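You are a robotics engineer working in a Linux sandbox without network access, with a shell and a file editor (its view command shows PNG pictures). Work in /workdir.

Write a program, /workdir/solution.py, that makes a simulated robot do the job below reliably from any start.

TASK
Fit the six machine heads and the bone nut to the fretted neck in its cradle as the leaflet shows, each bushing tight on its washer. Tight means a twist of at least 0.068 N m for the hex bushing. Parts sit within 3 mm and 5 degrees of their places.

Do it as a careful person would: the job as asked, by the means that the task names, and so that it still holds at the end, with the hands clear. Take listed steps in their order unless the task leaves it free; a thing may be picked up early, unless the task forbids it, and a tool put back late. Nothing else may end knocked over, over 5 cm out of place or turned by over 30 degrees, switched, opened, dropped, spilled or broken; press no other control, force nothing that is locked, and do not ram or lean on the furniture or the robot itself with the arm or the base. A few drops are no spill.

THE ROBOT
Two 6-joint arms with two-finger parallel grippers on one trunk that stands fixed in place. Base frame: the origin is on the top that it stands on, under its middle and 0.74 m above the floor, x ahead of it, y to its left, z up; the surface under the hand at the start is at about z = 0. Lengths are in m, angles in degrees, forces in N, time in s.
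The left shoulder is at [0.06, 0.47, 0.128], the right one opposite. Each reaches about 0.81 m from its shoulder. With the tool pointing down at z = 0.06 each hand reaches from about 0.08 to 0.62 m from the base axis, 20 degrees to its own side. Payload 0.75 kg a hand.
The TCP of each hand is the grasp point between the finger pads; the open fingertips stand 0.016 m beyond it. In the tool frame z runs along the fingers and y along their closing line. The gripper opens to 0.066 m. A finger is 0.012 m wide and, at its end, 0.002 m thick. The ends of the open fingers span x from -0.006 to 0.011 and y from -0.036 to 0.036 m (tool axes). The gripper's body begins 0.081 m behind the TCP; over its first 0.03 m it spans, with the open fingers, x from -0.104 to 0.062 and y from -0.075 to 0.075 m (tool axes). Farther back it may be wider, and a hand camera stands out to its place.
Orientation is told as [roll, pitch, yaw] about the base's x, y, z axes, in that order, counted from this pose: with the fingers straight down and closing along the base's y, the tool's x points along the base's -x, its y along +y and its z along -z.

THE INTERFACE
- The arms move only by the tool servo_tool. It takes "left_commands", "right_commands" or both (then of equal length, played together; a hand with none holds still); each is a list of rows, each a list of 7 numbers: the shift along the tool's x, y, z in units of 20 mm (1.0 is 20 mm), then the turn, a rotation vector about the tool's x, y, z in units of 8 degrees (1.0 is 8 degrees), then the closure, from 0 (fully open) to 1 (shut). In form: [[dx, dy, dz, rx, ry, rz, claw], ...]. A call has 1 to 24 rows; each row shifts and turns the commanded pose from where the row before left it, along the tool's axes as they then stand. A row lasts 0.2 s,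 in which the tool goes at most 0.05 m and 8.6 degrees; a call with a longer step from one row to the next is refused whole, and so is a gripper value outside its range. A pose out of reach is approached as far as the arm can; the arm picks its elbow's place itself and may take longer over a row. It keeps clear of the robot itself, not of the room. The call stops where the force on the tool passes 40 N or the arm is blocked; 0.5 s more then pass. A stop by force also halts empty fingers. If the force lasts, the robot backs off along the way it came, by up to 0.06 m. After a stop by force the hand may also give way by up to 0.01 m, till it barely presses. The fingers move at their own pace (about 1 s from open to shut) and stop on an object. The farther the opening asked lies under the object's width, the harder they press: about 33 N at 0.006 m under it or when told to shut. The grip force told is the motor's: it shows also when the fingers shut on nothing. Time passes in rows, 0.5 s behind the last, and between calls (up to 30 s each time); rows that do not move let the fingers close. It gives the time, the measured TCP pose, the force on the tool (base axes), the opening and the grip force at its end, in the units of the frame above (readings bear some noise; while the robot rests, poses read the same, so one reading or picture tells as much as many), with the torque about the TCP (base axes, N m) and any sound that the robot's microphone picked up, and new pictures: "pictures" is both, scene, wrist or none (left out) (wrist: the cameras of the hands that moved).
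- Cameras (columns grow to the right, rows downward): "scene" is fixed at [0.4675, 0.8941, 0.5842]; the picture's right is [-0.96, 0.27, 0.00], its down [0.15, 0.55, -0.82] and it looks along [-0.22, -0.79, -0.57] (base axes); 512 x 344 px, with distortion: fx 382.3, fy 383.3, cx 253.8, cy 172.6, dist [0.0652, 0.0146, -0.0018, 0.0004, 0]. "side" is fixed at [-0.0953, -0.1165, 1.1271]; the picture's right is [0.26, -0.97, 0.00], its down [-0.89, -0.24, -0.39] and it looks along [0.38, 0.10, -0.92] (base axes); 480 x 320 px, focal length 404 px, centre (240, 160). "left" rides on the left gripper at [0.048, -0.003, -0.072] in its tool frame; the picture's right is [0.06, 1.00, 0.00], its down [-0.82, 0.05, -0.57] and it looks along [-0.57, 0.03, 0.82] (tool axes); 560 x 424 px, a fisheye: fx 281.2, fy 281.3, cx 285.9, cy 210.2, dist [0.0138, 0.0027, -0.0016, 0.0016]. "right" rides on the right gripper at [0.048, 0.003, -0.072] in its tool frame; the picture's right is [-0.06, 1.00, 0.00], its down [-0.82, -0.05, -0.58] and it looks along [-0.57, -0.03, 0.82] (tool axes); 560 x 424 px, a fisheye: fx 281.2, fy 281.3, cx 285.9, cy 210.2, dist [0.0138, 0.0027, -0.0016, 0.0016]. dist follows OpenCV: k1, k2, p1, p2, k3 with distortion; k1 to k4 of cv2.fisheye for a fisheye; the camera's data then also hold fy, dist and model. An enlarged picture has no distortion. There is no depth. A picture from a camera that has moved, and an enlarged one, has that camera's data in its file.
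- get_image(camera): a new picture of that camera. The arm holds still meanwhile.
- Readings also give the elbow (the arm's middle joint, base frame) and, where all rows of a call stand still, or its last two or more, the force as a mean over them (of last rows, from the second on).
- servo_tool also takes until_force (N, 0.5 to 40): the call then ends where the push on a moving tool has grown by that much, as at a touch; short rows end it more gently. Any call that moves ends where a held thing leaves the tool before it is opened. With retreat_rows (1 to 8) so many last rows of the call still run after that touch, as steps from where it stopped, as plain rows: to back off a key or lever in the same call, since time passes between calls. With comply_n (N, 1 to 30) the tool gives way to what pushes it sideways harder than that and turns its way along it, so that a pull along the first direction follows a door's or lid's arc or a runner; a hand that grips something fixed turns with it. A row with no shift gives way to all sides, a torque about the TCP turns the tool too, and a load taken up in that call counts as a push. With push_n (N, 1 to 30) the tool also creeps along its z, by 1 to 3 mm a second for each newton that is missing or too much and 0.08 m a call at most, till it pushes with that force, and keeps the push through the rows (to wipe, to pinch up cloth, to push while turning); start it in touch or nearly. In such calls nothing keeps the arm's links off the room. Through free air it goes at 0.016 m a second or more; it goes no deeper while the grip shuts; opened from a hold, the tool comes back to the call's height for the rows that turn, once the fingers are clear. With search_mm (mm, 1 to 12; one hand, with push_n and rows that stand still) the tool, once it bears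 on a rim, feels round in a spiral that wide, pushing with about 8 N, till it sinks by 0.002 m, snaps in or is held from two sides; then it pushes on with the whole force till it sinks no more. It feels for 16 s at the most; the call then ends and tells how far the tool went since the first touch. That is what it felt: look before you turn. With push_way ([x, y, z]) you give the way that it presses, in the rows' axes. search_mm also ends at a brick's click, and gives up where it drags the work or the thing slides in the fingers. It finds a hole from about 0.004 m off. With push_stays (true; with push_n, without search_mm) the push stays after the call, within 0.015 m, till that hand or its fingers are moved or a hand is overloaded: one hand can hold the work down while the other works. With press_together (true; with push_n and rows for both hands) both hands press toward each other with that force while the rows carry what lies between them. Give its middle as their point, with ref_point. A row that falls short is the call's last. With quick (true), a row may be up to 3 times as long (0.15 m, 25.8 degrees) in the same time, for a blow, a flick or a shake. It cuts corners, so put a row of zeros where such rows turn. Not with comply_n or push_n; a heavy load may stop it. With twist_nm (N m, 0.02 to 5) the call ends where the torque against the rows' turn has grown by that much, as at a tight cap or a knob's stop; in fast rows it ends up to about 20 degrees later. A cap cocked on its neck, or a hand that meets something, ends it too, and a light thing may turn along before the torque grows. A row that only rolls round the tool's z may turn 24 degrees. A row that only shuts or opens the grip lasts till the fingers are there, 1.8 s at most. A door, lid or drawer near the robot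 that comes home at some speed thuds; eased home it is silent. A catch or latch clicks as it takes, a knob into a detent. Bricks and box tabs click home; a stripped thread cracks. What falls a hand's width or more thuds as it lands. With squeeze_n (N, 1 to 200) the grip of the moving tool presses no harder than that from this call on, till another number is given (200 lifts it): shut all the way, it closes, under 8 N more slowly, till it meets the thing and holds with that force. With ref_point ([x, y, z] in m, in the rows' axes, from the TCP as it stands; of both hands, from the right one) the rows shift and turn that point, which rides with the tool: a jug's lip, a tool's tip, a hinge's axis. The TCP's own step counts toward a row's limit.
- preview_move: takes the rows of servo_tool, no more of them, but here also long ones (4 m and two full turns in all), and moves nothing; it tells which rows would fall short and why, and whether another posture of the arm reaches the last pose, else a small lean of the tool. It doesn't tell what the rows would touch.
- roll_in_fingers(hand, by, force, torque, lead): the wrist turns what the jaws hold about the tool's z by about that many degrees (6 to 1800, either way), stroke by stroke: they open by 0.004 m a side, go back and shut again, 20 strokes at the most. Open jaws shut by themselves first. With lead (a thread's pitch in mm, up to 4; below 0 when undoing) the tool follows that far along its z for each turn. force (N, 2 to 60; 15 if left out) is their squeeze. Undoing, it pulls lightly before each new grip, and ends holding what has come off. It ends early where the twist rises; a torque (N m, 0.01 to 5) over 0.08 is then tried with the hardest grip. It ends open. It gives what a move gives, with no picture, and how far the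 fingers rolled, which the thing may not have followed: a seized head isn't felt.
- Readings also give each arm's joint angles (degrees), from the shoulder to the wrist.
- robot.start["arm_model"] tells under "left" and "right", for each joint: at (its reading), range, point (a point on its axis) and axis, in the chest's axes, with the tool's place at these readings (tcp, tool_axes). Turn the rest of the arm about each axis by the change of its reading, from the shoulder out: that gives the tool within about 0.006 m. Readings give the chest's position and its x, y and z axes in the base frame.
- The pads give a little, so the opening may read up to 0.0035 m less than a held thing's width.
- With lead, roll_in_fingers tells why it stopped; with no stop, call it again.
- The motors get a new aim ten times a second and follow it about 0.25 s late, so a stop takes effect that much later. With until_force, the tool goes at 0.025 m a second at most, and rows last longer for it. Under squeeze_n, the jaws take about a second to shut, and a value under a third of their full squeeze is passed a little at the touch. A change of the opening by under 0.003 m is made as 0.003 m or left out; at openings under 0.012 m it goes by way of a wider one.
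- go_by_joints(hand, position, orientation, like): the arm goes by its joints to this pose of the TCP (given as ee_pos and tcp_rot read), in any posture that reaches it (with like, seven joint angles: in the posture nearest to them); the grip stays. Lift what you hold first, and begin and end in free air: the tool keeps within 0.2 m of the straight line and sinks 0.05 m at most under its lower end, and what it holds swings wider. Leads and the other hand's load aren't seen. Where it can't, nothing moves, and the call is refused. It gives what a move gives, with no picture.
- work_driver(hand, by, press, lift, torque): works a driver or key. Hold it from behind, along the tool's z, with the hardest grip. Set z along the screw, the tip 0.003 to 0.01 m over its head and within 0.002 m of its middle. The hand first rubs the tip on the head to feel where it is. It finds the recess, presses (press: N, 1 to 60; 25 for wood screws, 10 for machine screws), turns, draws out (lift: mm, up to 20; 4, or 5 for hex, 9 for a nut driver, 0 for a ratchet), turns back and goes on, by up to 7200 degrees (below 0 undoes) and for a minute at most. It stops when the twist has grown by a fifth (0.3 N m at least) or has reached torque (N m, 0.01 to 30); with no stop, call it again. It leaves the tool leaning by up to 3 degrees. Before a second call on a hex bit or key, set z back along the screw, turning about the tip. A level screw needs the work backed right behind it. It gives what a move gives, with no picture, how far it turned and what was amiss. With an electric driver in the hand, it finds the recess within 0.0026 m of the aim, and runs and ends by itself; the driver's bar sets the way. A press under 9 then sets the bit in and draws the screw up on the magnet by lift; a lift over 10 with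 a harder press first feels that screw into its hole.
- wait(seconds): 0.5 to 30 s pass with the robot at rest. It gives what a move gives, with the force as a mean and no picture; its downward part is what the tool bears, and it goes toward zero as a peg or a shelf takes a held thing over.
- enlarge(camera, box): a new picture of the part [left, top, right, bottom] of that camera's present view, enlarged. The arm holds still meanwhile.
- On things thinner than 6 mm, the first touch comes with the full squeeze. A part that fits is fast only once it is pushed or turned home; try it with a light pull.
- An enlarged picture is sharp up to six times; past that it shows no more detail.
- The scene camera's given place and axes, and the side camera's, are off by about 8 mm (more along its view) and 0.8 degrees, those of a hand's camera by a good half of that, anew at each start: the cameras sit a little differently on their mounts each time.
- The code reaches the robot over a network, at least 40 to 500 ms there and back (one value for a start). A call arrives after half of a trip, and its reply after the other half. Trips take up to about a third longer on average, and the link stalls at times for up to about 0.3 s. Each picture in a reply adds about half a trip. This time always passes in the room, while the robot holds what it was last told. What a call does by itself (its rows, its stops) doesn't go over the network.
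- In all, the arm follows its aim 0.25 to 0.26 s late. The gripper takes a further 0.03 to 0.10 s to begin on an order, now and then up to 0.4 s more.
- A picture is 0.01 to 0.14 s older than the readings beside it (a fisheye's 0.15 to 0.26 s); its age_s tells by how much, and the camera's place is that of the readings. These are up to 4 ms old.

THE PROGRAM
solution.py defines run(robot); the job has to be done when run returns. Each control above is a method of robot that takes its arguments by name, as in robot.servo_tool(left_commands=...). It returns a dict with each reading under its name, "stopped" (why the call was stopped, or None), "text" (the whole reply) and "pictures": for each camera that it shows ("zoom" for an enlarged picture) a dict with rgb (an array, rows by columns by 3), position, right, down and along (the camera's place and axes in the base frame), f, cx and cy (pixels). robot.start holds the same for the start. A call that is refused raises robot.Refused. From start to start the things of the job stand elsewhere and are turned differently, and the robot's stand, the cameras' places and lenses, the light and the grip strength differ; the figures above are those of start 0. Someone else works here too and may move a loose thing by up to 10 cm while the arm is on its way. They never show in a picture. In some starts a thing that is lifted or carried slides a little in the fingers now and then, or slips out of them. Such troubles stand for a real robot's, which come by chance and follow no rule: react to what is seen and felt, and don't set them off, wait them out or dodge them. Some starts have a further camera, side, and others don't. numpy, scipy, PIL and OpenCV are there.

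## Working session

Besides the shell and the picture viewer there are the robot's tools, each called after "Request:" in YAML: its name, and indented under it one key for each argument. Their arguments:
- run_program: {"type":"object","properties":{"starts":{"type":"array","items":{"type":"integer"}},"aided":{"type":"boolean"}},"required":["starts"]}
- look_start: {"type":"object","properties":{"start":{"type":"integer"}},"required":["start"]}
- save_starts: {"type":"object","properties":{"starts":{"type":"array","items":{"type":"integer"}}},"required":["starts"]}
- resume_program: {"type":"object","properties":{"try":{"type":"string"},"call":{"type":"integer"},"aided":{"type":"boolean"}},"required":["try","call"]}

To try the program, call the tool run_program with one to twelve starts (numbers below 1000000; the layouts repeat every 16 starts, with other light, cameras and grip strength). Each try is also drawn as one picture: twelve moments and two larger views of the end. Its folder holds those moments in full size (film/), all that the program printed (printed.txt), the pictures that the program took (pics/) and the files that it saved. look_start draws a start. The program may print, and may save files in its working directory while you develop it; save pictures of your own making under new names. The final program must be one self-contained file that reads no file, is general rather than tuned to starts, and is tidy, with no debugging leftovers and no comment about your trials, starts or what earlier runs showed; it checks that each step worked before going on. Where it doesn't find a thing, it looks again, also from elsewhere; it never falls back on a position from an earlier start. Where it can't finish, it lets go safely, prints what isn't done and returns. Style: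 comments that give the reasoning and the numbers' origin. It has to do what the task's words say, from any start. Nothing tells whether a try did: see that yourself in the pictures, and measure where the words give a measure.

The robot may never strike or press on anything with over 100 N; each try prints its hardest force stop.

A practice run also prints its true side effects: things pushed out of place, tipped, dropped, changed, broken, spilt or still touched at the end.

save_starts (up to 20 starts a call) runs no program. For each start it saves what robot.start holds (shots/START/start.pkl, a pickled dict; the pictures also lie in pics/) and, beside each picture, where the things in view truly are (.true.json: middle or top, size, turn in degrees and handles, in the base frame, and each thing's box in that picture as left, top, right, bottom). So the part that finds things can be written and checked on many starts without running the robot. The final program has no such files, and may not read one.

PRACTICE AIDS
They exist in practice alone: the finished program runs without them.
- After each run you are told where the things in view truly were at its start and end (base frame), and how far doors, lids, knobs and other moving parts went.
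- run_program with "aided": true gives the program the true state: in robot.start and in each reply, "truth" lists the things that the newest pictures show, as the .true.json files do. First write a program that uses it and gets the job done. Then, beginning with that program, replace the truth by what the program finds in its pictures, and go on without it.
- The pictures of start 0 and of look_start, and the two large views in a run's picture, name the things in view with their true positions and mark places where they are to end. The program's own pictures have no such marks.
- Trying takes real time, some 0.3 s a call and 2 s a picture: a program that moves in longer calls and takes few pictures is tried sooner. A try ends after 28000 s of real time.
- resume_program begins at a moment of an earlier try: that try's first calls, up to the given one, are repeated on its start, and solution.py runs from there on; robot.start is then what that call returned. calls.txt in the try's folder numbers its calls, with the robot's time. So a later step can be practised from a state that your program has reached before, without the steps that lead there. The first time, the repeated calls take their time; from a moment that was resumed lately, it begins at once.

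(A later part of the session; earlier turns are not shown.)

```bash
cd /workdir; cat dev/e_calib.py dev/f_find.py dev/g_bench.py dev/h_plan.py
```

```text
# ---------------------------------------------------------------- finding the cameras' and the joints' errors

def find_eye(arm):
    """The camera sits some mm off its told place; the open fingers in its picture tell where it is."""
    for hunt in (9, 14):
        arm.set_opening(OPEN)
        view = arm.look(apply(arm.tool, [PAD, 0, TIP - 5]), 52)
        view.frame = arm.eye
        fingers = fit([view], finger_shape(arm.opening), pose(), (5, 5, 5, 0.6, 0.6, 0.6), hunt=hunt, reach=4)
        if fingers.share > 0.75:
            arm.eye = arm.first_eye = inverse(fingers.frame) @ arm.eye
            return
        arm.follow([shifted(arm.tool, [-20, 0, 20])])
    raise Failed("the %s camera does not show the fingers" % arm.side)


def find_offsets(arms, sightings):
    """Sets the joint offsets and camera mounts that make all sightings of the nest agree, and returns the nest's pose.

    A sighting is an arm, its joints as read and the nest's pose in its camera's frame. The nest is level, 27 mm high.
    """
    tips = pose([0, 0, TIP])

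    def unpack(values):
        nest, own = pose([*values[:2], NEST_TOP], turn(Z, values[2])), dict(zip(arms, values[3:].reshape(-1, 12)))
        eyes = {arm: tips @ pose(own[arm][6:9], turn(np.radians(own[arm][9:]))) @ inverse(tips) @ arm.first_eye for arm in arms}
        return nest, {arm: own[arm][:6] for arm in arms}, eyes

    def misses(values):
        nest, offsets, eyes = unpack(values)
        seen = [arm.forward(joints + offsets[arm]) @ eyes[arm] @ sighted for arm, joints, sighted in sightings]
        apart = [np.r_[(frame[:3, 3] - nest[:3, 3]) / 0.5, turn_vector(frame[:3, :3] @ nest[:3, :3].T) / np.radians(0.2)]
                 for frame in seen]
        # The offsets come to about 3 degrees; the fingers gave the camera's place to 0.3 mm and 0.3 degrees.
        return np.concatenate(apart + [values[3:] / np.tile(np.repeat([3, 0.3], 6), len(arms))])

    arm, joints, sighted = sightings[0]
    first = arm.forward(joints) @ arm.first_eye @ sighted
    values = least_squares(misses, np.r_[first[:2, 3], heading(first[:3, 0]), np.zeros(12 * len(arms))]).x
    nest, offsets, eyes = unpack(least_squares(misses, values, loss="soft_l1", f_scale=2).x)
    for arm in arms:
        arm.offsets, arm.eye = offsets[arm], eyes[arm]
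    return nest


# ---------------------------------------------------------------- finding things on the table

CELL = 2.0
CORNER = np.array([-120.0, -680.0])
GRID = np.stack(np.meshgrid(np.arange(CORNER[0], 880, CELL), np.arange(CORNER[1], 720, CELL)), axis=-1)

# Hues are brightness, warmth and greenness in log colours, counted from the bare table; these are as the cameras show them.
HUE_MIX = np.array([[1 / 3, 1, -0.5], [1 / 3, 0, 1], [1 / 3, -1, -0.5]], np.float32)
BARE, MAPLE, ROSEWOOD, WALNUT = (0, 0, 0), (0.33, 0.3, 0.04), (-0.55, 0.44, -0.1), (-0.3, 0.53, -0.03)
GREEN, STEEL = (-0.25, -0.19, 0.26), (0.3, 0.1, 0)

# The large things as seen from above: outlines and their hues, painted in this order.
PAINTS = {
    "nest": [(oblong(62, 100, 0, 0), BARE), (oblong(52, 93, 0, 0, (0, -7)), MAPLE), (oblong(39, 66, 0, 0), GREEN)],
    "neck": [(oblong(48, 125, 0, 0, (0, -30)), BARE), (ends_of(HEADSTOCK, 0), MAPLE), (oblong(21, 33, 0, 0, (0, -122)), ROSEWOOD)],
    "strip": [(oblong(50, 117, 0, 0), BARE), (oblong(38, 105, 0, 0), WALNUT)] + [(circle(7, 0, peg), STEEL) for peg in PEGS],
}


def on_table(places, height):
    return np.concatenate([places, np.full(places.shape[:-1] + (1,), float(height))], axis=-1)


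def hues(view):
    """A whole picture's hues, and where it shows something other than the black robot."""
    tones = view.tones(0.7) @ HUE_MIX
    pixels = view.project(on_table(GRID[280:600:4, 90:400:4], 0).reshape(-1, 3))  # x 60 to 680, y -120 to 520
    seen = sample(tones, pixels[view.holds(pixels)][None])[0]
    seen = seen[seen[:, 0] > np.percentile(seen[:, 0], 90) - 0.9]
    apart = (seen[:, None] - seen[None, ::20]) * [0.4, 1, 1]
    alike = np.linalg.norm(apart, axis=2) < 0.1
    tones = tones - np.median(seen[alike[:, np.argmax(alike.sum(0))]], axis=0)  # the commonest tone is the table's
    black = (tones[..., 0] < -0.45) & (tones[..., 1] < 0.25) & (tones[..., 2] < 0.08)
    black = cv2.morphologyEx(black.astype(np.uint8), cv2.MORPH_OPEN, np.ones((7, 7)))
    return tones, cv2.dilate(black, np.ones((9, 9))) == 0


class Overview:
    """The table from above in cells of 4 mm, each from the nearest picture that shows it."""

    def __init__(self, views):
        self.points = on_table(GRID[::2, ::2], 10)
        self.hues = np.zeros(self.points.shape, np.float32)
        nearest = np.full(self.points.shape[:2], 600.0)
        for view in views:
            tones, clear = hues(view)
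            pixels, distance = view.project(self.points), np.linalg.norm(self.points - view.frame[:3, 3], axis=2)
            better = view.holds(pixels, 3) & (sample(clear.astype(np.float32), pixels) > 0.99) & (distance < nearest)
            self.hues[better], nearest[better] = sample(tones, pixels)[better], distance[better]
        self.power = np.sum(self.hues ** 2, axis=2) + np.float32(0.1) * (nearest == 600)  # unseen is not the same as bare

    def match(self, paint, yaws):
        """The correlation of a painted pattern where it fits best, and its pose there."""
        half = int(np.linalg.norm(paint[0][0], axis=1).max() / (2 * CELL)) + 1
        best = (-1.0, None)
        for yaw in yaws:
            pattern = np.zeros((2 * half + 1, 2 * half + 1, 4), np.float32)
            for outline, hue in paint:
                corners = ((outline @ turn(Z, yaw).T)[:, :2] / (2 * CELL) + half) * 16
                cv2.fillPoly(pattern, [corners.astype(np.int32)], (*hue, 1), shift=4)
            alike = sum(cv2.filter2D(self.hues[..., k], -1, pattern[..., k]) for k in range(3))
            own = np.sum(pattern[..., :3] ** 2)
            score = alike / np.sqrt(own * np.maximum(cv2.filter2D(self.power, -1, pattern[..., 3]), 0.3 * own))
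            cell = np.unravel_index(np.argmax(score), score.shape)
            if score[cell] > best[0]:
                best = score[cell], pose(self.points[cell] * [1, 1, 0], turn(Z, yaw))
        return best

    def paper_corner(self, relief):
        """The near left corner of the wide white area that is none of the known things; the wall lies farther back."""
        white = (self.hues[..., 0] > 0.17) & (self.hues[..., 1] < 0.25) & (relief.under(self.points) == 0)
        wide = cv2.morphologyEx(white.astype(np.uint8), cv2.MORPH_OPEN, np.ones((5, 9))) > 0
        wide &= self.points[..., 0] > self.points[relief.under(self.points) > 0][:, 0].mean()
        points = self.points[wide]
        return (1.0, pose(points[np.argmax(points @ [-5, 1, 0])] * [1, 1, 0])) if len(points) else (0.0, pose())


def spots(view):
    """The small white and brass spots with bare table about them: their colours and places, the largest first."""
    tones, clear = hues(view)
    bare = (np.abs(tones - [-0.05, 0, 0]) < [0.25, 0.1, 0.07]).all(2).astype(np.float32)
    tones = tones - (cv2.medianBlur(np.clip(128 + 100 * tones, 0, 255).astype(np.uint8), 41) - 128.0) / 100
    found = []
    for colour, marked, least in (("white", (tones[..., 0] > 0.11) & (tones[..., 1] < 0.3), 60), ("brass", tones[..., 1] > 0.3, 35)):
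        marked = cv2.morphologyEx((marked & clear).astype(np.uint8), cv2.MORPH_OPEN, np.ones((3, 3)))
        _, _, stats, middles = cv2.connectedComponentsWithStats(marked)
        for count, pixel in zip(stats[1:, cv2.CC_STAT_AREA], middles[1:]):
            point = view.on_level(pixel, 6)
            distance = np.linalg.norm(point - view.frame[:3, 3])
            area = count * (distance / view.focal[0]) ** 2
            if least < area < 900 and distance < 480 and view.holds(pixel, 12):
                ring = view.project(circle(16 if colour == "white" else 11, 6, point))[None]
                if sample(bare, ring).mean() > 0.55 and sample(clear.astype(np.float32), ring).min() > 0.5:
                    found.append((area, colour, point))
    return [spot[1:] for spot in sorted(found, key=lambda spot: -spot[0])]


class Grip:
    """A way to take a part: hold is the tool's pose in the part's frame, with the spot bite mm up the pads."""

    def __init__(self, spot, closing, approach, bite, width, cost):
        axes = np.array([np.cross(closing, approach), closing, approach]).T
        self.hold = pose(spot - axes @ [PAD, 0, TIP - bite], axes)
        self.spot, self.width, self.gape, self.cost = np.array(spot, float), width, width + 8, cost


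class Kind:
    """A kind of small part. Its mark is the point that shows as a spot of its colour."""

    def __init__(self, name, count, shape, colour, mark, balance, grips):
        self.name, self.count, self.shape, self.colour, self.grips = name, count, shape, colour, grips
        self.mark = np.array(mark, float)
        self.radius = np.linalg.norm(shape.corners() - self.mark, axis=1).max()
        hull = ConvexHull(np.vstack([shape.corners()] + [ring for s in shape.solids for ring in (s.low, s.high)]))
        self.hull = hull.points[hull.vertices]
        # It rests firmly on each face of its hull that lies well under its centre of mass; faces as far from that are alike.
        rests = {}
        for *normal, offset in hull.equations:
            height = -(np.dot(normal, balance) + offset)
            level = Rotation.align_vectors([-Z], [normal])[0].as_matrix()
            foot = circle(0.13 * height, 0.001 - height, sides=8) @ level + balance
            if (foot @ hull.equations[:, :3].T + hull.equations[:, 3]).max() < 0:
                rests.setdefault(round(height, 1), pose([0, 0, -offset], level))
        self.rests = [rests[height] for height in sorted(rests)]


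def around(step):
    return [turn(Z, angle)[:, 0] for angle in range(0, 360, step)]


# A head is taken by its post, which leaves the housing free for the pocket.
HEAD = Kind("machine head", 6, head_shape(), "white", (30, -4, 7), (1.5, -0.3, 8), [
    Grip((0, 0, 27), closing, turn(closing, lean) @ -Z, 8, 6, abs(lean) / 30 + 0.5 * max(0, -closing[1]))
    for closing in around(15) for lean in (0, -15, 15, -30, 30, -45, 45)])
# A bushing is taken by its hex, as deep as the table lets the fingertips go; from end to end it can only be moved.
BUSHING = Kind("bushing", 6, bushing_shape(), "brass", (0, 0, -1), (0, 0, -0.4), [
    Grip((0, 0, 2.25), closing, turn(closing, lean) @ -Z, bite, 11, (3 - bite) / 2 + (lean < 0))
    for closing in around(30) for lean in (0, 20, 35, 42, 50, 70, 85, 100, 115, 135, 180, -20, -35, -42, -50, -70, -85, -100, -115, -135)
    for bite in (3, 2, 1)] + [
    Grip((0, 0, -2), side * Z, approach, 2.5, 13, 1) for approach in around(15) for side in (-1, 1)])
# The nut is taken by its faces, above the 4 mm that sink into the slot, or by its ends.
NUT = Kind("nut", 1, nut_shape(), "white", (0, 0, 7), (0, 0, 4.9), [
    Grip((0, 0, 8.5), side * Y, turn(Y, lean) @ -Z, 3 - abs(lean) / 12, 5, abs(lean) / 20) for side in (-1, 1) for lean in range(-30, 31, 10)] + [
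    Grip((0, 0, 5), side * X, turn(X, lean) @ -Z, bite, 42, 2.5 - bite / 3) for side in (-1, 1) for lean in range(0, 360, 15) for bite in (2.5, 1)])
WASHER = Kind("washer", 6, washer_shape(), "white", (0, 0, 1), (0, 0, 0.7), [
    Grip((0, 0, 0.5), closing, turn(closing, lean) @ -Z, 2.5, 15, abs(lean) / 15) for closing in around(15) for lean in (0, -12, 12, -24, 24)])
RESTING = (4, 4, 2, 1.5, 1.5, 8)  # how far the guess of a resting part's pose may be off


def identify(view, kind, point, screens):
    """The best fit of a part that rests on the table with its mark on the line of sight to a point."""
    pixel, tries = view.project(point), []
    for rest in kind.rests:
        for yaw in np.arange(0, 360, 8):
            frame = pose(rotation=turn(Z, yaw)) @ rest
            mark = apply(frame, kind.mark)
            frame = shifted(frame, view.on_level(pixel, mark[2]) - mark)
            trace = Trace(view, kind.shape, frame, screens)
            if len(trace.points) > 15:
                shift, score = trace.best_shift(3.5 * trace.scale, 5)
                tries.append((score, shifted(frame, view.on_level(pixel + shift, mark[2]) - view.on_level(pixel, mark[2]))))
    fits = [fit([view], kind.shape, frame, RESTING, [screens], reach=2) for _, frame in sorted(tries, key=lambda t: -t[0])[:4]]
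    return max(fits, key=lambda found: found.share, default=Fit(pose()))


# ---------------------------------------------------------------- what stands where

class Part:
    def __init__(self, kind, frame):
        self.kind, self.frame, self.fitted = kind, frame, False

    def solids(self):
        return [solid.moved(self.frame) for solid in self.kind.shape.bodies()]


def cradle_solids():
    """Board, nest, middle rest and heel block, from the middle of the nest's top."""
    return [box(52, (-573, 87), (-27, -13)), box(39, (-66, 66), (-13, 0)), box(42, (-256, -228), (-13, 18)),
            box(46, (-542, -513), (-13, 18))]


def neck_solids():
    rows = [(neck_half_width(y), y) for y in (HEEL, -84)]
    return [Solid(ends_of(HEADSTOCK[2:], 0), ends_of(HEADSTOCK[2:], HEADSTOCK_TOP)), box(35, (-84, -60), (0, HEADSTOCK_TOP)),
            Solid(ends_of(rows, 0), ends_of(rows, FRETBOARD_TOP))]


def strip_solids():
    return strip_shape().solids + [Solid(circle(radius, 0, peg + [x, 0, 0], 8), circle(radius, 22.5, peg + [x, 0, 0], 8))
                                   for peg in PEGS for x, radius in ((0, 4), (40, 4))]


def leaflet_solids():
    """The easel: its sheet leans back to a ridge, and its prop comes down 190 mm behind the sheet's foot."""
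    return [Solid(*([[-4, y, 0], [145, y, 270], [192, y, 0]] for y in (-426, 2)))]


def column(radius, height, at):
    return Solid(circle(radius, 0, at, 12), circle(radius, height, at, 12))


# The robot's camera mast, and the two arms' feet with their turrets.
ROBOT_SOLIDS = [column(68, 900, (0, 0))] + [column(radius, height, (60, y)) for y in (-470, 470) for radius, height in ((105, 22), (62, 170))]


class Relief:
    """The height of the highest thing over each cell. A pose that is free here can be reached straight from above."""

    def __init__(self, solids, margin=2.0):
        self.heights = np.zeros(GRID.shape[:2])
        for solid in solids:
            corners = (np.vstack([solid.low, solid.high])[:, :2] - CORNER) / CELL
            low, high = np.maximum(corners.min(0) - 3, 0).astype(int), np.maximum(corners.max(0) + 4, 0).astype(int)
            patch = np.s_[low[1]:high[1], low[0]:high[0]]
            sideways, up = solid.normals[:, :2], solid.normals[:, 2]
            room = solid.limits + margin * np.linalg.norm(sideways, axis=1) - GRID[patch] @ sideways.T
            level = room / np.where(np.abs(up) < 1e-6, 1e-6, up)
            top = np.minimum(level[..., up > -1e-6].min(-1), max(solid.low[:, 2].max(), solid.high[:, 2].max()))
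            inside = top > level[..., up <= -1e-6].max(-1, initial=-1)
            self.heights[patch] = np.maximum(self.heights[patch], np.where(inside, top, 0))

    def under(self, points):
        cells = np.clip(np.rint((points[..., :2] - CORNER) / CELL).astype(int), 0, np.array(GRID.shape[1::-1]) - 1)
        return self.heights[cells[..., 1], cells[..., 0]]

    def room(self, points):
        return np.min(points[..., 2] - self.under(points))


class Bench:
    """The poses of the large things, and the small parts that have been found."""

    SHAPES = {"nest": nest_shape(), "neck": neck_shape() + fretboard_shape(-102, -330), "strip": strip_shape(),
              "leaflet": leaflet_shape(), "wall": Shape().draw([[0, 0, 0], [0, 330, 0]])}
    SOLIDS = {"nest": cradle_solids(), "neck": neck_solids(), "strip": strip_solids(), "leaflet": leaflet_solids(),
              "wall": [box(150, (-900, 900), (0, 900)).moved(pose([147, 0, 0]))]}

    def __init__(self):
        self.frames, self.parts = {}, []

    def solids(self, without=()):
        large = [solid.moved(frame) for name, frame in self.frames.items() if name not in without for solid in self.SOLIDS[name]]
        return large + [solid for part in self.parts if part not in without for solid in part.solids()]

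    def relief(self, without=()):
        return Relief(ROBOT_SOLIDS + self.solids(without))

    def lacks(self, kind):
        return kind.count - sum(part.kind is kind for part in self.parts)

    def find_large(self, views, screens, names):
        """Finds large things by their colours and then by their edges, and tells whether all were found."""
        overview, found = Overview(views), 0
        for name in names:
            if name == "leaflet":
                score, frame = overview.paper_corner(Relief(self.solids(), margin=6))
            else:
                score, frame = overview.match(PAINTS[name], range(-20, 21, 4) if name == "nest" else range(0, 360, 4))
            # The leaflet's print blurs its corner and has lines like its left edge, so the outermost good fit is taken.
            shifts = [Y * y for y in range(-24, 130, 12)] if name == "leaflet" else [Z * NEST_TOP * (name == "nest")]
            fits = [fit(views, self.SHAPES[name], shifted(frame, shift), (8, 8, 1, 0.3, 0.3, 4), screens, reach=10) for shift in shifts]
            edges = max(fits, key=lambda one: one.share + one.frame[1, 3] / 1500)
            note("large", name, score, edges.share, edges.frame[:3, 3], heading(edges.frame[:3, 0]), sorted({(round(f.frame[1, 3]), round(float(f.share), 2)) for f in fits}))
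            if score > 0.55 and edges.share > 0.65:
                self.frames[name], found = edges.frame, found + 1
        return found == len(names)

    def find_wall(self, views, screens):
        """The wall stands behind the easel's prop; where its foot doesn't show, it is taken to touch the prop."""
        nearest = apply(self.frames["leaflet"], [[192, 0, 0], [192, -424, 0]])[:, 0].max()
        fits = [fit(views, self.SHAPES["wall"], pose([nearest + x, 150, 0]), (15, 0.1, 0.1, 0.1, 0.1, 1.5), screens, reach=8)
                for x in range(0, 80, 12)]
        self.frames["wall"] = next((f.frame for f in fits if f.share > 0.5), pose([nearest, 0, 0]))

    def find_parts(self, arm, view, kinds):
        """Takes a close look at each spot of the picture that no known thing explains."""
        eye = view.frame[:3, 3]
        for colour, point in spots(view):
            wanted = [kind for kind in kinds if kind.colour == colour and self.lacks(kind)]
            if not wanted or any(solid.hides(point[None], eye, grow=3)[0] for solid in self.solids()):
                continue
            close = arm.look(point, max(kind.radius for kind in wanted) + 10)
            found, kind = max(((identify(close, kind, point, arm.screens()), kind) for kind in wanted),
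                              key=lambda pair: pair[0].share)
            note("spot", colour, point, kind.name, found.share, found.count, found.frame[:3, 3], found.frame[2, 2], view=close, items=[(kind.shape, found.frame)])
            twice = any(np.linalg.norm(part.frame[:2, 3] - found.frame[:2, 3]) < 9 for part in self.parts)
            if found.share > 0.72 and not twice:
                self.parts.append(Part(kind, found.frame))


# ---------------------------------------------------------------- choosing grips and ways

HOVER = 25.0  # the hand stops this far over its goal to look
PARKED = {"left": pose((330, 470, 230), tool_axes(0)), "right": pose((330, -470, 230), tool_axes(0))}


class Planner:
    """Rates poses of the hands among the things of the bench, leaving out those that are being handled."""

    def __init__(self, bench, arms, without=()):
        self.arms = arms
        solids = ROBOT_SOLIDS + bench.solids(without)
        self.tight, self.wide = Relief(solids, 2.0), Relief(solids, 7.0)

    def cost(self, arm, tool, opening):
        """0 for an easy pose, more near the joints' ends and near things, infinite for one that cannot be had."""
        if tool[2, 2] > -0.55 or abs(tool[2, 1]) > 0.36:  # leaning by over 56 degrees, or by 21 toward a finger
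            return np.inf
        joints = arm.joints_for(tool)
        spare = np.minimum(joints - LOWEST, HIGHEST - joints)
        points = apply(tool, hand_points(round(opening)))
        if spare.min() < 0 or self.tight.room(points) < 0.8 or not arm.reaches(shifted(tool, Z * HOVER)):
            return np.inf
        strain = 2 * np.sum(np.maximum(1 - spare / [10, 10, 30, 50, 25, 25], 0))
        return strain + (self.wide.room(points) < 0.8) + 4 * abs(tool[2, 1]) + 0.5 * (arm.side == "right")

    def costs(self, kind, frame):
        """The cost of each arm with each grip on a part in this pose."""
        return np.array([[self.cost(arm, frame @ grip.hold, grip.gape) + grip.cost / 2 for grip in kind.grips] for arm in self.arms])

    def free_places(self):
        """Bare places with room to put a part down and take it anew: the roomiest for either arm, and one between them."""
        room = cv2.distanceTransform((self.tight.heights == 0).astype(np.uint8), cv2.DIST_L2, 3) * CELL
        places = []
        for middle in ((330, 330), (250, 200), (170, -100)):
            score = np.minimum(room, 75) - 0.2 * np.linalg.norm(GRID - middle, axis=2)
            places.append(on_table(GRID[np.unravel_index(np.argmax(score), score.shape)], 0))
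        return places

    def stops(self, kind):
        return [pose(place, turn(Z, yaw)) @ rest for place in self.free_places() for rest in kind.rests for yaw in range(0, 360, 30)]

    def rest(self, arm, kind, grip):
        """A pose on the table in which the arm can let go of a part."""
        cost, stop = min(((self.cost(arm, stop @ grip.hold, grip.gape), stop) for stop in self.stops(kind)), key=lambda pair: pair[0])
        if not np.isfinite(cost):
            raise Failed("there is no place to put a %s down" % kind.name)
        return stop

    def move(self, part, goals):
        """The arm and the grip for a part's next move, and a free place on its way unless it can go straight to a goal."""
        kind = part.kind
        here, there = self.costs(kind, part.frame), np.array([self.costs(kind, goal) for goal in goals])
        _, arm, grip = np.unravel_index(np.argmin(here + there), there.shape)
        best = ((here + there).min(), arm, grip, None)
        if best[0] > 4:
            for stop in self.stops(kind):
                costs = self.costs(kind, stop)
                arm, grip = np.unravel_index(np.argmin(here + costs), costs.shape)
                total = 2.5 + (here + costs).min() + min((costs + there).min(), 20)
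                best = min(best, (total, arm, grip, stop), key=lambda option: option[0])
        if not np.isfinite(best[0]):
            raise Mishap("no grip reaches a %s" % kind.name)
        note("plan", kind.name, part.frame[:3, 3], "cost", best[0], "direct", (here + there).min(), self.arms[best[1]].side, "grip", best[2])
        return self.arms[best[1]], kind.grips[best[2]], best[3]

    def way(self, arm, goal, points):
        """Poses that take the hand, given by its points, up, across over all things, and down to the goal."""
        def raised(tool, level):
            tool = shifted(tool, Z * max(0, level - apply(tool, points)[:, 2].min()))
            inward = unit((arm.shoulder - tool[:3, 3]) * [1, 1, 0])
            return next((near for near in (shifted(tool, inward * d) for d in range(0, 200, 10)) if arm.reaches(near)), tool)

        def free(tools, relief):
            joints = [arm.angles(tool) for tool in tools]
            path = np.vstack([np.linspace(a, b, 2 + int(np.abs(a - b).max() / 1.5)) for a, b in zip(joints, joints[1:])])
            return all(relief.room(apply(arm.forward(q), points)) > 10 for q in path)

        if gap(arm.tool, goal)[0] < 60 and free([arm.tool, goal], self.wide):
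            return [goal]
        for relief, level in itertools.product((self.wide, self.tight), (55, 75, 95, 130, 180)):
            for middle in ([], [pose(arm.shoulder * [1, 0.5, 0] + [270, 0, level + 60], tool_axes(0))]):
                across = [raised(arm.tool, level), *middle, raised(goal, level)]
                if free(across, relief):
                    return across[:1] + across + [goal]  # a row's pause keeps the lagging arm from cutting the corner
        raise Mishap("there is no free way for the %s hand" % arm.side)
```

```bash
cd /workdir; cat dev/i_hands.py
```

```text
# ---------------------------------------------------------------- looking, taking and putting

# Where the left hand stands to see the table, as x, y, yaw and lean; the later ones look behind what hid something.
LOOKOUTS = [(400, 120, 0, -5), (180, 60, -30, -10), (230, 330, -20, -10), (400, 400, 0, -10), (540, 380, 0, -5),
            (440, 160, -70, 0), (520, 250, -20, 5), (300, 520, 20, -10), (250, 150, -90, -10), (330, 250, 30, -10), (500, 520, 0, 0),
            (170, 260, -110, -10), (290, 420, 170, 0)]
# The looks at the nest that tell an arm's errors: distance, yaw from the way that the arm points, lean, angle off the fingers.
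NEST_LOOKS = [(200, 0, 0, 15), (200, 0, 25, 30), (200, -70, 0, 15), (200, -90, 25, 30), (330, 0, 0, 50), (200, 80, 25, 30),
              (200, 120, 0, 15), (200, 0, -30, 28)]
LOOSE = (HEAD, BUSHING, NUT)


class Hands:
    def __init__(self, robot):
        self.robot, self.bench = robot, Bench()
        self.left, self.right = self.arms = [Arm(robot, side) for side in ("left", "right")]
        self.held = self.holder = None  # the part in a hand, and that hand's arm
        self.grip = self.hold = None  # how it was taken, and the tool's pose in its frame
        self.last_seen = None  # where a part was last lost from sight

    def planner(self, *without):
        return Planner(self.bench, self.arms, (self.held, *without))

    def travel(self, arm, goal, opening=None, without=(), alone=True):
        """Takes a hand, with what it holds, over everything to a pose; the other arm first gets out of the way."""
        for other in self.arms:
            if alone and other is not arm and gap(other.tool, PARKED[other.side])[0] > 30:
                self.travel(other, PARKED[other.side], alone=False)
        points = hand_points(round(max(arm.opening, opening or 0)))
        if self.holder is arm:
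            points = np.vstack([points, apply(inverse(self.hold), self.held.kind.hull)])
        way = self.planner(*without).way(arm, goal, points)
        if opening is not None:
            arm.claw = 1 - min(opening, OPEN) / OPEN
        self.check(arm, arm.follow(way, rest=1))

    def holds(self, arm):
        """Whether the part is still between the fingers, whose pads give by up to 3.5 mm."""
        return arm.opening > max(self.grip.width - 5, 1)

    def check(self, arm, stop=None):
        if self.holder is arm and not self.holds(arm):
            raise Mishap("the %s slipped from the fingers" % self.held.kind.name)
        if stop:
            raise Mishap("a move was stopped: %s" % stop)

    def lookouts(self, near=None):
        """Takes the left hand from lookout to lookout, and gives all pictures so far with what screens them."""
        views, screens = [], []
        order = LOOKOUTS if near is None else sorted(LOOKOUTS, key=lambda look: np.linalg.norm(look[:2] - near[:2]))
        for x, y, yaw, lean in order:
            self.travel(self.left, pose((x, y, 230), tool_axes(yaw, lean)), OPEN)
            views.append(self.left.look())
            screens.append(self.left.screens())
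            note("lookout", view=views[-1])
            yield views, screens

    def find_large(self, names, least, near=None):
        for views, screens in self.lookouts(near):
            if len(views) >= least and self.bench.find_large(views, screens, names):
                return views, screens
        raise Failed("not in sight: " + " or ".join(names))

    def find_parts(self, kinds, near=None):
        for views, _ in self.lookouts(near):
            self.bench.find_parts(self.left, views[-1], kinds)
            if not any(map(self.bench.lacks, kinds)):
                return

    def calibrate(self):
        for arm in self.arms:
            find_eye(arm)
        self.find_large(["nest"], 2)
        sightings, frames, shape = [], self.bench.frames, Bench.SHAPES["nest"]
        for arm in self.arms:
            for distance, yaw, lean, off in NEST_LOOKS:
                middle = frames["nest"][:3, 3]
                bearing = heading(middle - arm.shoulder)
                tool = arm.viewpoint(middle, distance, bearing + yaw, lean, off)
                # A look that is out of reach is swung about the nest, toward the shoulder.
                swung = [pose(middle, turn(turn(Z, bearing) @ Y, -angle)) @ pose(-middle) @ tool for angle in (0, 10, 20, 30)]
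                for tool in [tool for tool in swung if arm.reaches(tool) and tool[2, 3] > 95][:1]:
                    self.travel(arm, tool)
                    view, screens = arm.look(middle, 80), [arm.screens()]
                    found = fit([view], shape, frames["nest"], (10, 10, 10, 4, 4, 4), screens, hunt=30, reach=4)
                    found = fit([view], shape, found.frame, (10, 10, 10, 3, 3, 3), screens)
                    note("nest", arm.side, found.share, found.frame[:3, 3] - middle, gap(found.frame, frames["nest"])[1], view=view, items=[(shape, found.frame)])
                    if found.share > 0.72:
                        sightings.append((arm, arm.joints, inverse(view.frame) @ found.frame))
                        frames["nest"] = find_offsets(self.arms, sightings)
            note("offsets", arm.offsets)
            if sum(sighting[0] is arm for sighting in sightings) < 3:
                raise Failed("the %s camera does not show the nest" % arm.side)

    def see(self, arm, shape, guess, slack, point, radius, without=(), hunt=0.0, reach=1.5):
        """Fits a shape to an enlarged picture of the ball about a point; the fingers and other things screen it."""
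        view = arm.look(point, radius)
        screens = arm.screens() + [solid.shrunk(0.8) for solid in self.bench.solids(without) if solid.clearance(point) < radius + 40]
        found = fit([view], shape, guess, slack, [screens], reach=reach)
        if hunt and found.share < 0.85:
            found = max(found, fit([view], shape, guess, slack, [screens], hunt=hunt, reach=reach), key=lambda f: f.share)
        note("see", found.share, found.count, "moved", apply(found.frame, apply(inverse(guess), point)) - point, np.degrees(turn_vector(found.frame[:3, :3] @ guess[:3, :3].T)),
             "sd", np.sqrt(np.diag(found.spread))[:3], view=view, items=[(shape, found.frame)], screens=screens)
        return found

    def see_part(self, arm, part, slack, hunt):
        """Sets a part's pose from a close look, and tells whether it was seen about where it was thought to be."""
        middle = part.kind.hull.min(0) / 2 + part.kind.hull.max(0) / 2
        radius = np.linalg.norm(part.kind.hull - middle, axis=1).max() + hunt / 2 + 1
        found = self.see(arm, part.kind.shape, part.frame, slack, apply(part.frame, middle), radius, [part], hunt)
        if found.share > 0.65:
            part.frame = found.frame
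        return found.share > 0.65

    def see_held(self, arm):
        """Sets how the part lies in the fingers; it may have slid or swung there."""
        self.held.frame = arm.tool @ inverse(self.hold)
        if not self.see_part(arm, self.held, (2, 2, 2, 6, 6, 6), 4):
            raise Mishap("the %s does not show in the fingers" % self.held.kind.name)
        note("in hand", (inverse(self.held.frame) @ arm.tool @ inverse(self.grip.hold))[:3, 3], np.degrees(turn_vector(self.grip.hold[:3, :3].T @ self.held.frame[:3, :3].T @ arm.tool[:3, :3])))
        self.hold = inverse(self.held.frame) @ arm.tool

    def descend(self, arm, tool, point, wide=0.6, high=0.6, over=0.0):
        """Lowers the hand to a pose, with a point of it (in the tool's frame) that close to its place, or over mm short of it.

        The last mm are gone in steps that each mend the side error, so that the shoulder need not turn back.
        """
        goal = apply(tool, point)
        start = min(7.0, (apply(arm.tool, point) - goal)[2] - 3)
        self.check(arm, arm.follow([between(arm.tool, arm.over(tool, point, start), part) for part in (0.4, 0.8, 1)], step=12))
        trail = []
        for height in np.arange(start - 2.5, over + 0.5, -2.5):
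            trail.append(apply(arm.tool, point) - goal)
            self.check(arm, arm.settle(point, goal + Z * height, wide, 1.0, tries=1))
        trail.append(apply(arm.tool, point) - goal)
        self.check(arm, arm.settle(point, goal, wide, high, over))
        note("descend", *[t.round(1) for t in trail], "->", apply(arm.tool, point) - goal, gap(arm.tool, tool)[1])

    def sink(self, arm, point, goal, depth):
        """Lowers a point of the hand past a rim to its goal depth mm under that, and tells how far under the rim it got.

        Till it is past the rim only the shoulder moves, which keeps the aim best.
        """
        lead, height, trail = 0.0, (apply(arm.tool, point) - goal)[2], []
        for _ in range(14):
            if height < 0.8 or lead > STALL:
                break
            step, before = min(3.0, height + 0.5), height
            self.check(arm, arm.nudge(arm.steer(point, goal + Z * (height - step), np.inf if height > depth - 1.5 else 1.0)[0]))
            height = (apply(arm.tool, point) - goal)[2]
            lead = max(0.0, lead + step - before + height) * (height < depth + 1.2)
            trail.append(np.r_[apply(arm.tool, point) - goal, lead, arm.force[2]].round(1))
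        note("sink", depth, *trail)
        return depth - height

    def rise(self, arm, height=HOVER):
        self.check(arm, arm.follow([shifted(arm.tool, Z * height * part) for part in (0.15, 0.4, 0.7, 1)]))

    def close_on(self, arm, part, grip):
        self.descend(arm, part.frame @ grip.hold, apply(inverse(grip.hold), grip.spot))
        self.held, self.holder, self.grip, self.hold = part, arm, grip, inverse(part.frame) @ arm.tool
        self.hold = self.hold @ pose(Y * apply(inverse(self.hold), grip.spot)[1])  # the closing fingers centre it
        arm.set_opening(0)
        note("gripped", arm.opening, arm.reply[arm.side + "_gripper_force"])

    def take(self, arm, part, grip):
        self.travel(arm, shifted(part.frame @ grip.hold, Z * HOVER), grip.gape, [part])
        before = part.frame
        if not self.see_part(arm, part, RESTING, 8):
            self.lose(part)
            raise Mishap("a %s is no longer where it was" % part.kind.name)
        if gap(before, part.frame)[0] > 7 or gap(before, part.frame)[1] > 12:
            raise Mishap("a %s has been moved" % part.kind.name)
        self.close_on(arm, part, grip)
        self.rise(arm)
        self.see_held(arm)

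    def release(self, arm):
        self.held.frame = arm.tool @ inverse(self.hold)
        self.held = self.holder = None
        arm.set_opening(self.grip.gape)
        self.rise(arm)

    def lose(self, part):
        self.bench.parts.remove(part)
        self.last_seen = part.frame[:3, 3]

    def set_down(self, arm, stop):
        """Puts the held part on the table; if it has swung in the fingers, it tips onto its side by itself."""
        tool = stop @ self.grip.hold
        lowest = min(apply(tool @ inverse(self.hold), self.held.kind.hull)[:, 2].min(), apply(tool, hand_points(0))[:, 2].min())
        tool = shifted(tool, Z * (0.5 - lowest))
        self.travel(arm, shifted(tool, Z * HOVER))
        self.descend(arm, tool, apply(inverse(self.hold), self.grip.spot), 2, 0.8)
        part = self.held
        self.release(arm)
        part.frame = shifted(stop, (part.frame[:3, 3] - stop[:3, 3]) * [1, 1, 0])

    def recover(self):
        """After a mishap: gets the hands off the work, and forgets the place of a part that has fallen."""
        arm = self.holder
        if arm and not self.holds(arm):
            self.held.frame = arm.tool @ inverse(self.hold)
            note("LOST", self.held.kind.name, self.held.frame[:3, 3], view=arm.look())
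            if self.held.kind is NECK:
                raise Failed("the neck fell")
            self.lose(self.held)
            self.held = self.holder = None
        for arm in self.arms:
            if arm.tool[2, 3] < 110:
                arm.follow([shifted(arm.tool, Z * height) for height in (4, 10, 18, 25)])

    def fitness(self, goals):
        """The cost of putting the held part on each goal as it now lies in the fingers; the last 2 mm it may slide."""
        spot, planner = apply(inverse(self.hold), self.grip.spot), self.planner()
        on_pads = abs(spot[0] - PAD) < 4.5 and spot[2] < TIP + 0.7
        return [planner.cost(self.holder, shifted(goal @ self.hold, Z * 2), self.grip.gape) if on_pads else np.inf for goal in goals]

    def bring(self, part, goals):
        """Takes a part in a grip that suits one of the goals, if need be after putting it down elsewhere."""
        for _ in range(5):
            stop = None
            if not self.held:
                arm, grip, stop = self.planner(part).move(part, goals)
                self.take(arm, part, grip)
            arm, costs = self.holder, self.fitness(goals)
            if min(costs) < (np.inf if stop is None else 3):
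                return arm, goals[np.argmin(costs)]
            self.set_down(arm, self.planner().rest(arm, part.kind, self.grip) if stop is None else stop)
        raise Mishap("no grip on a %s suits its place" % part.kind.name)
```

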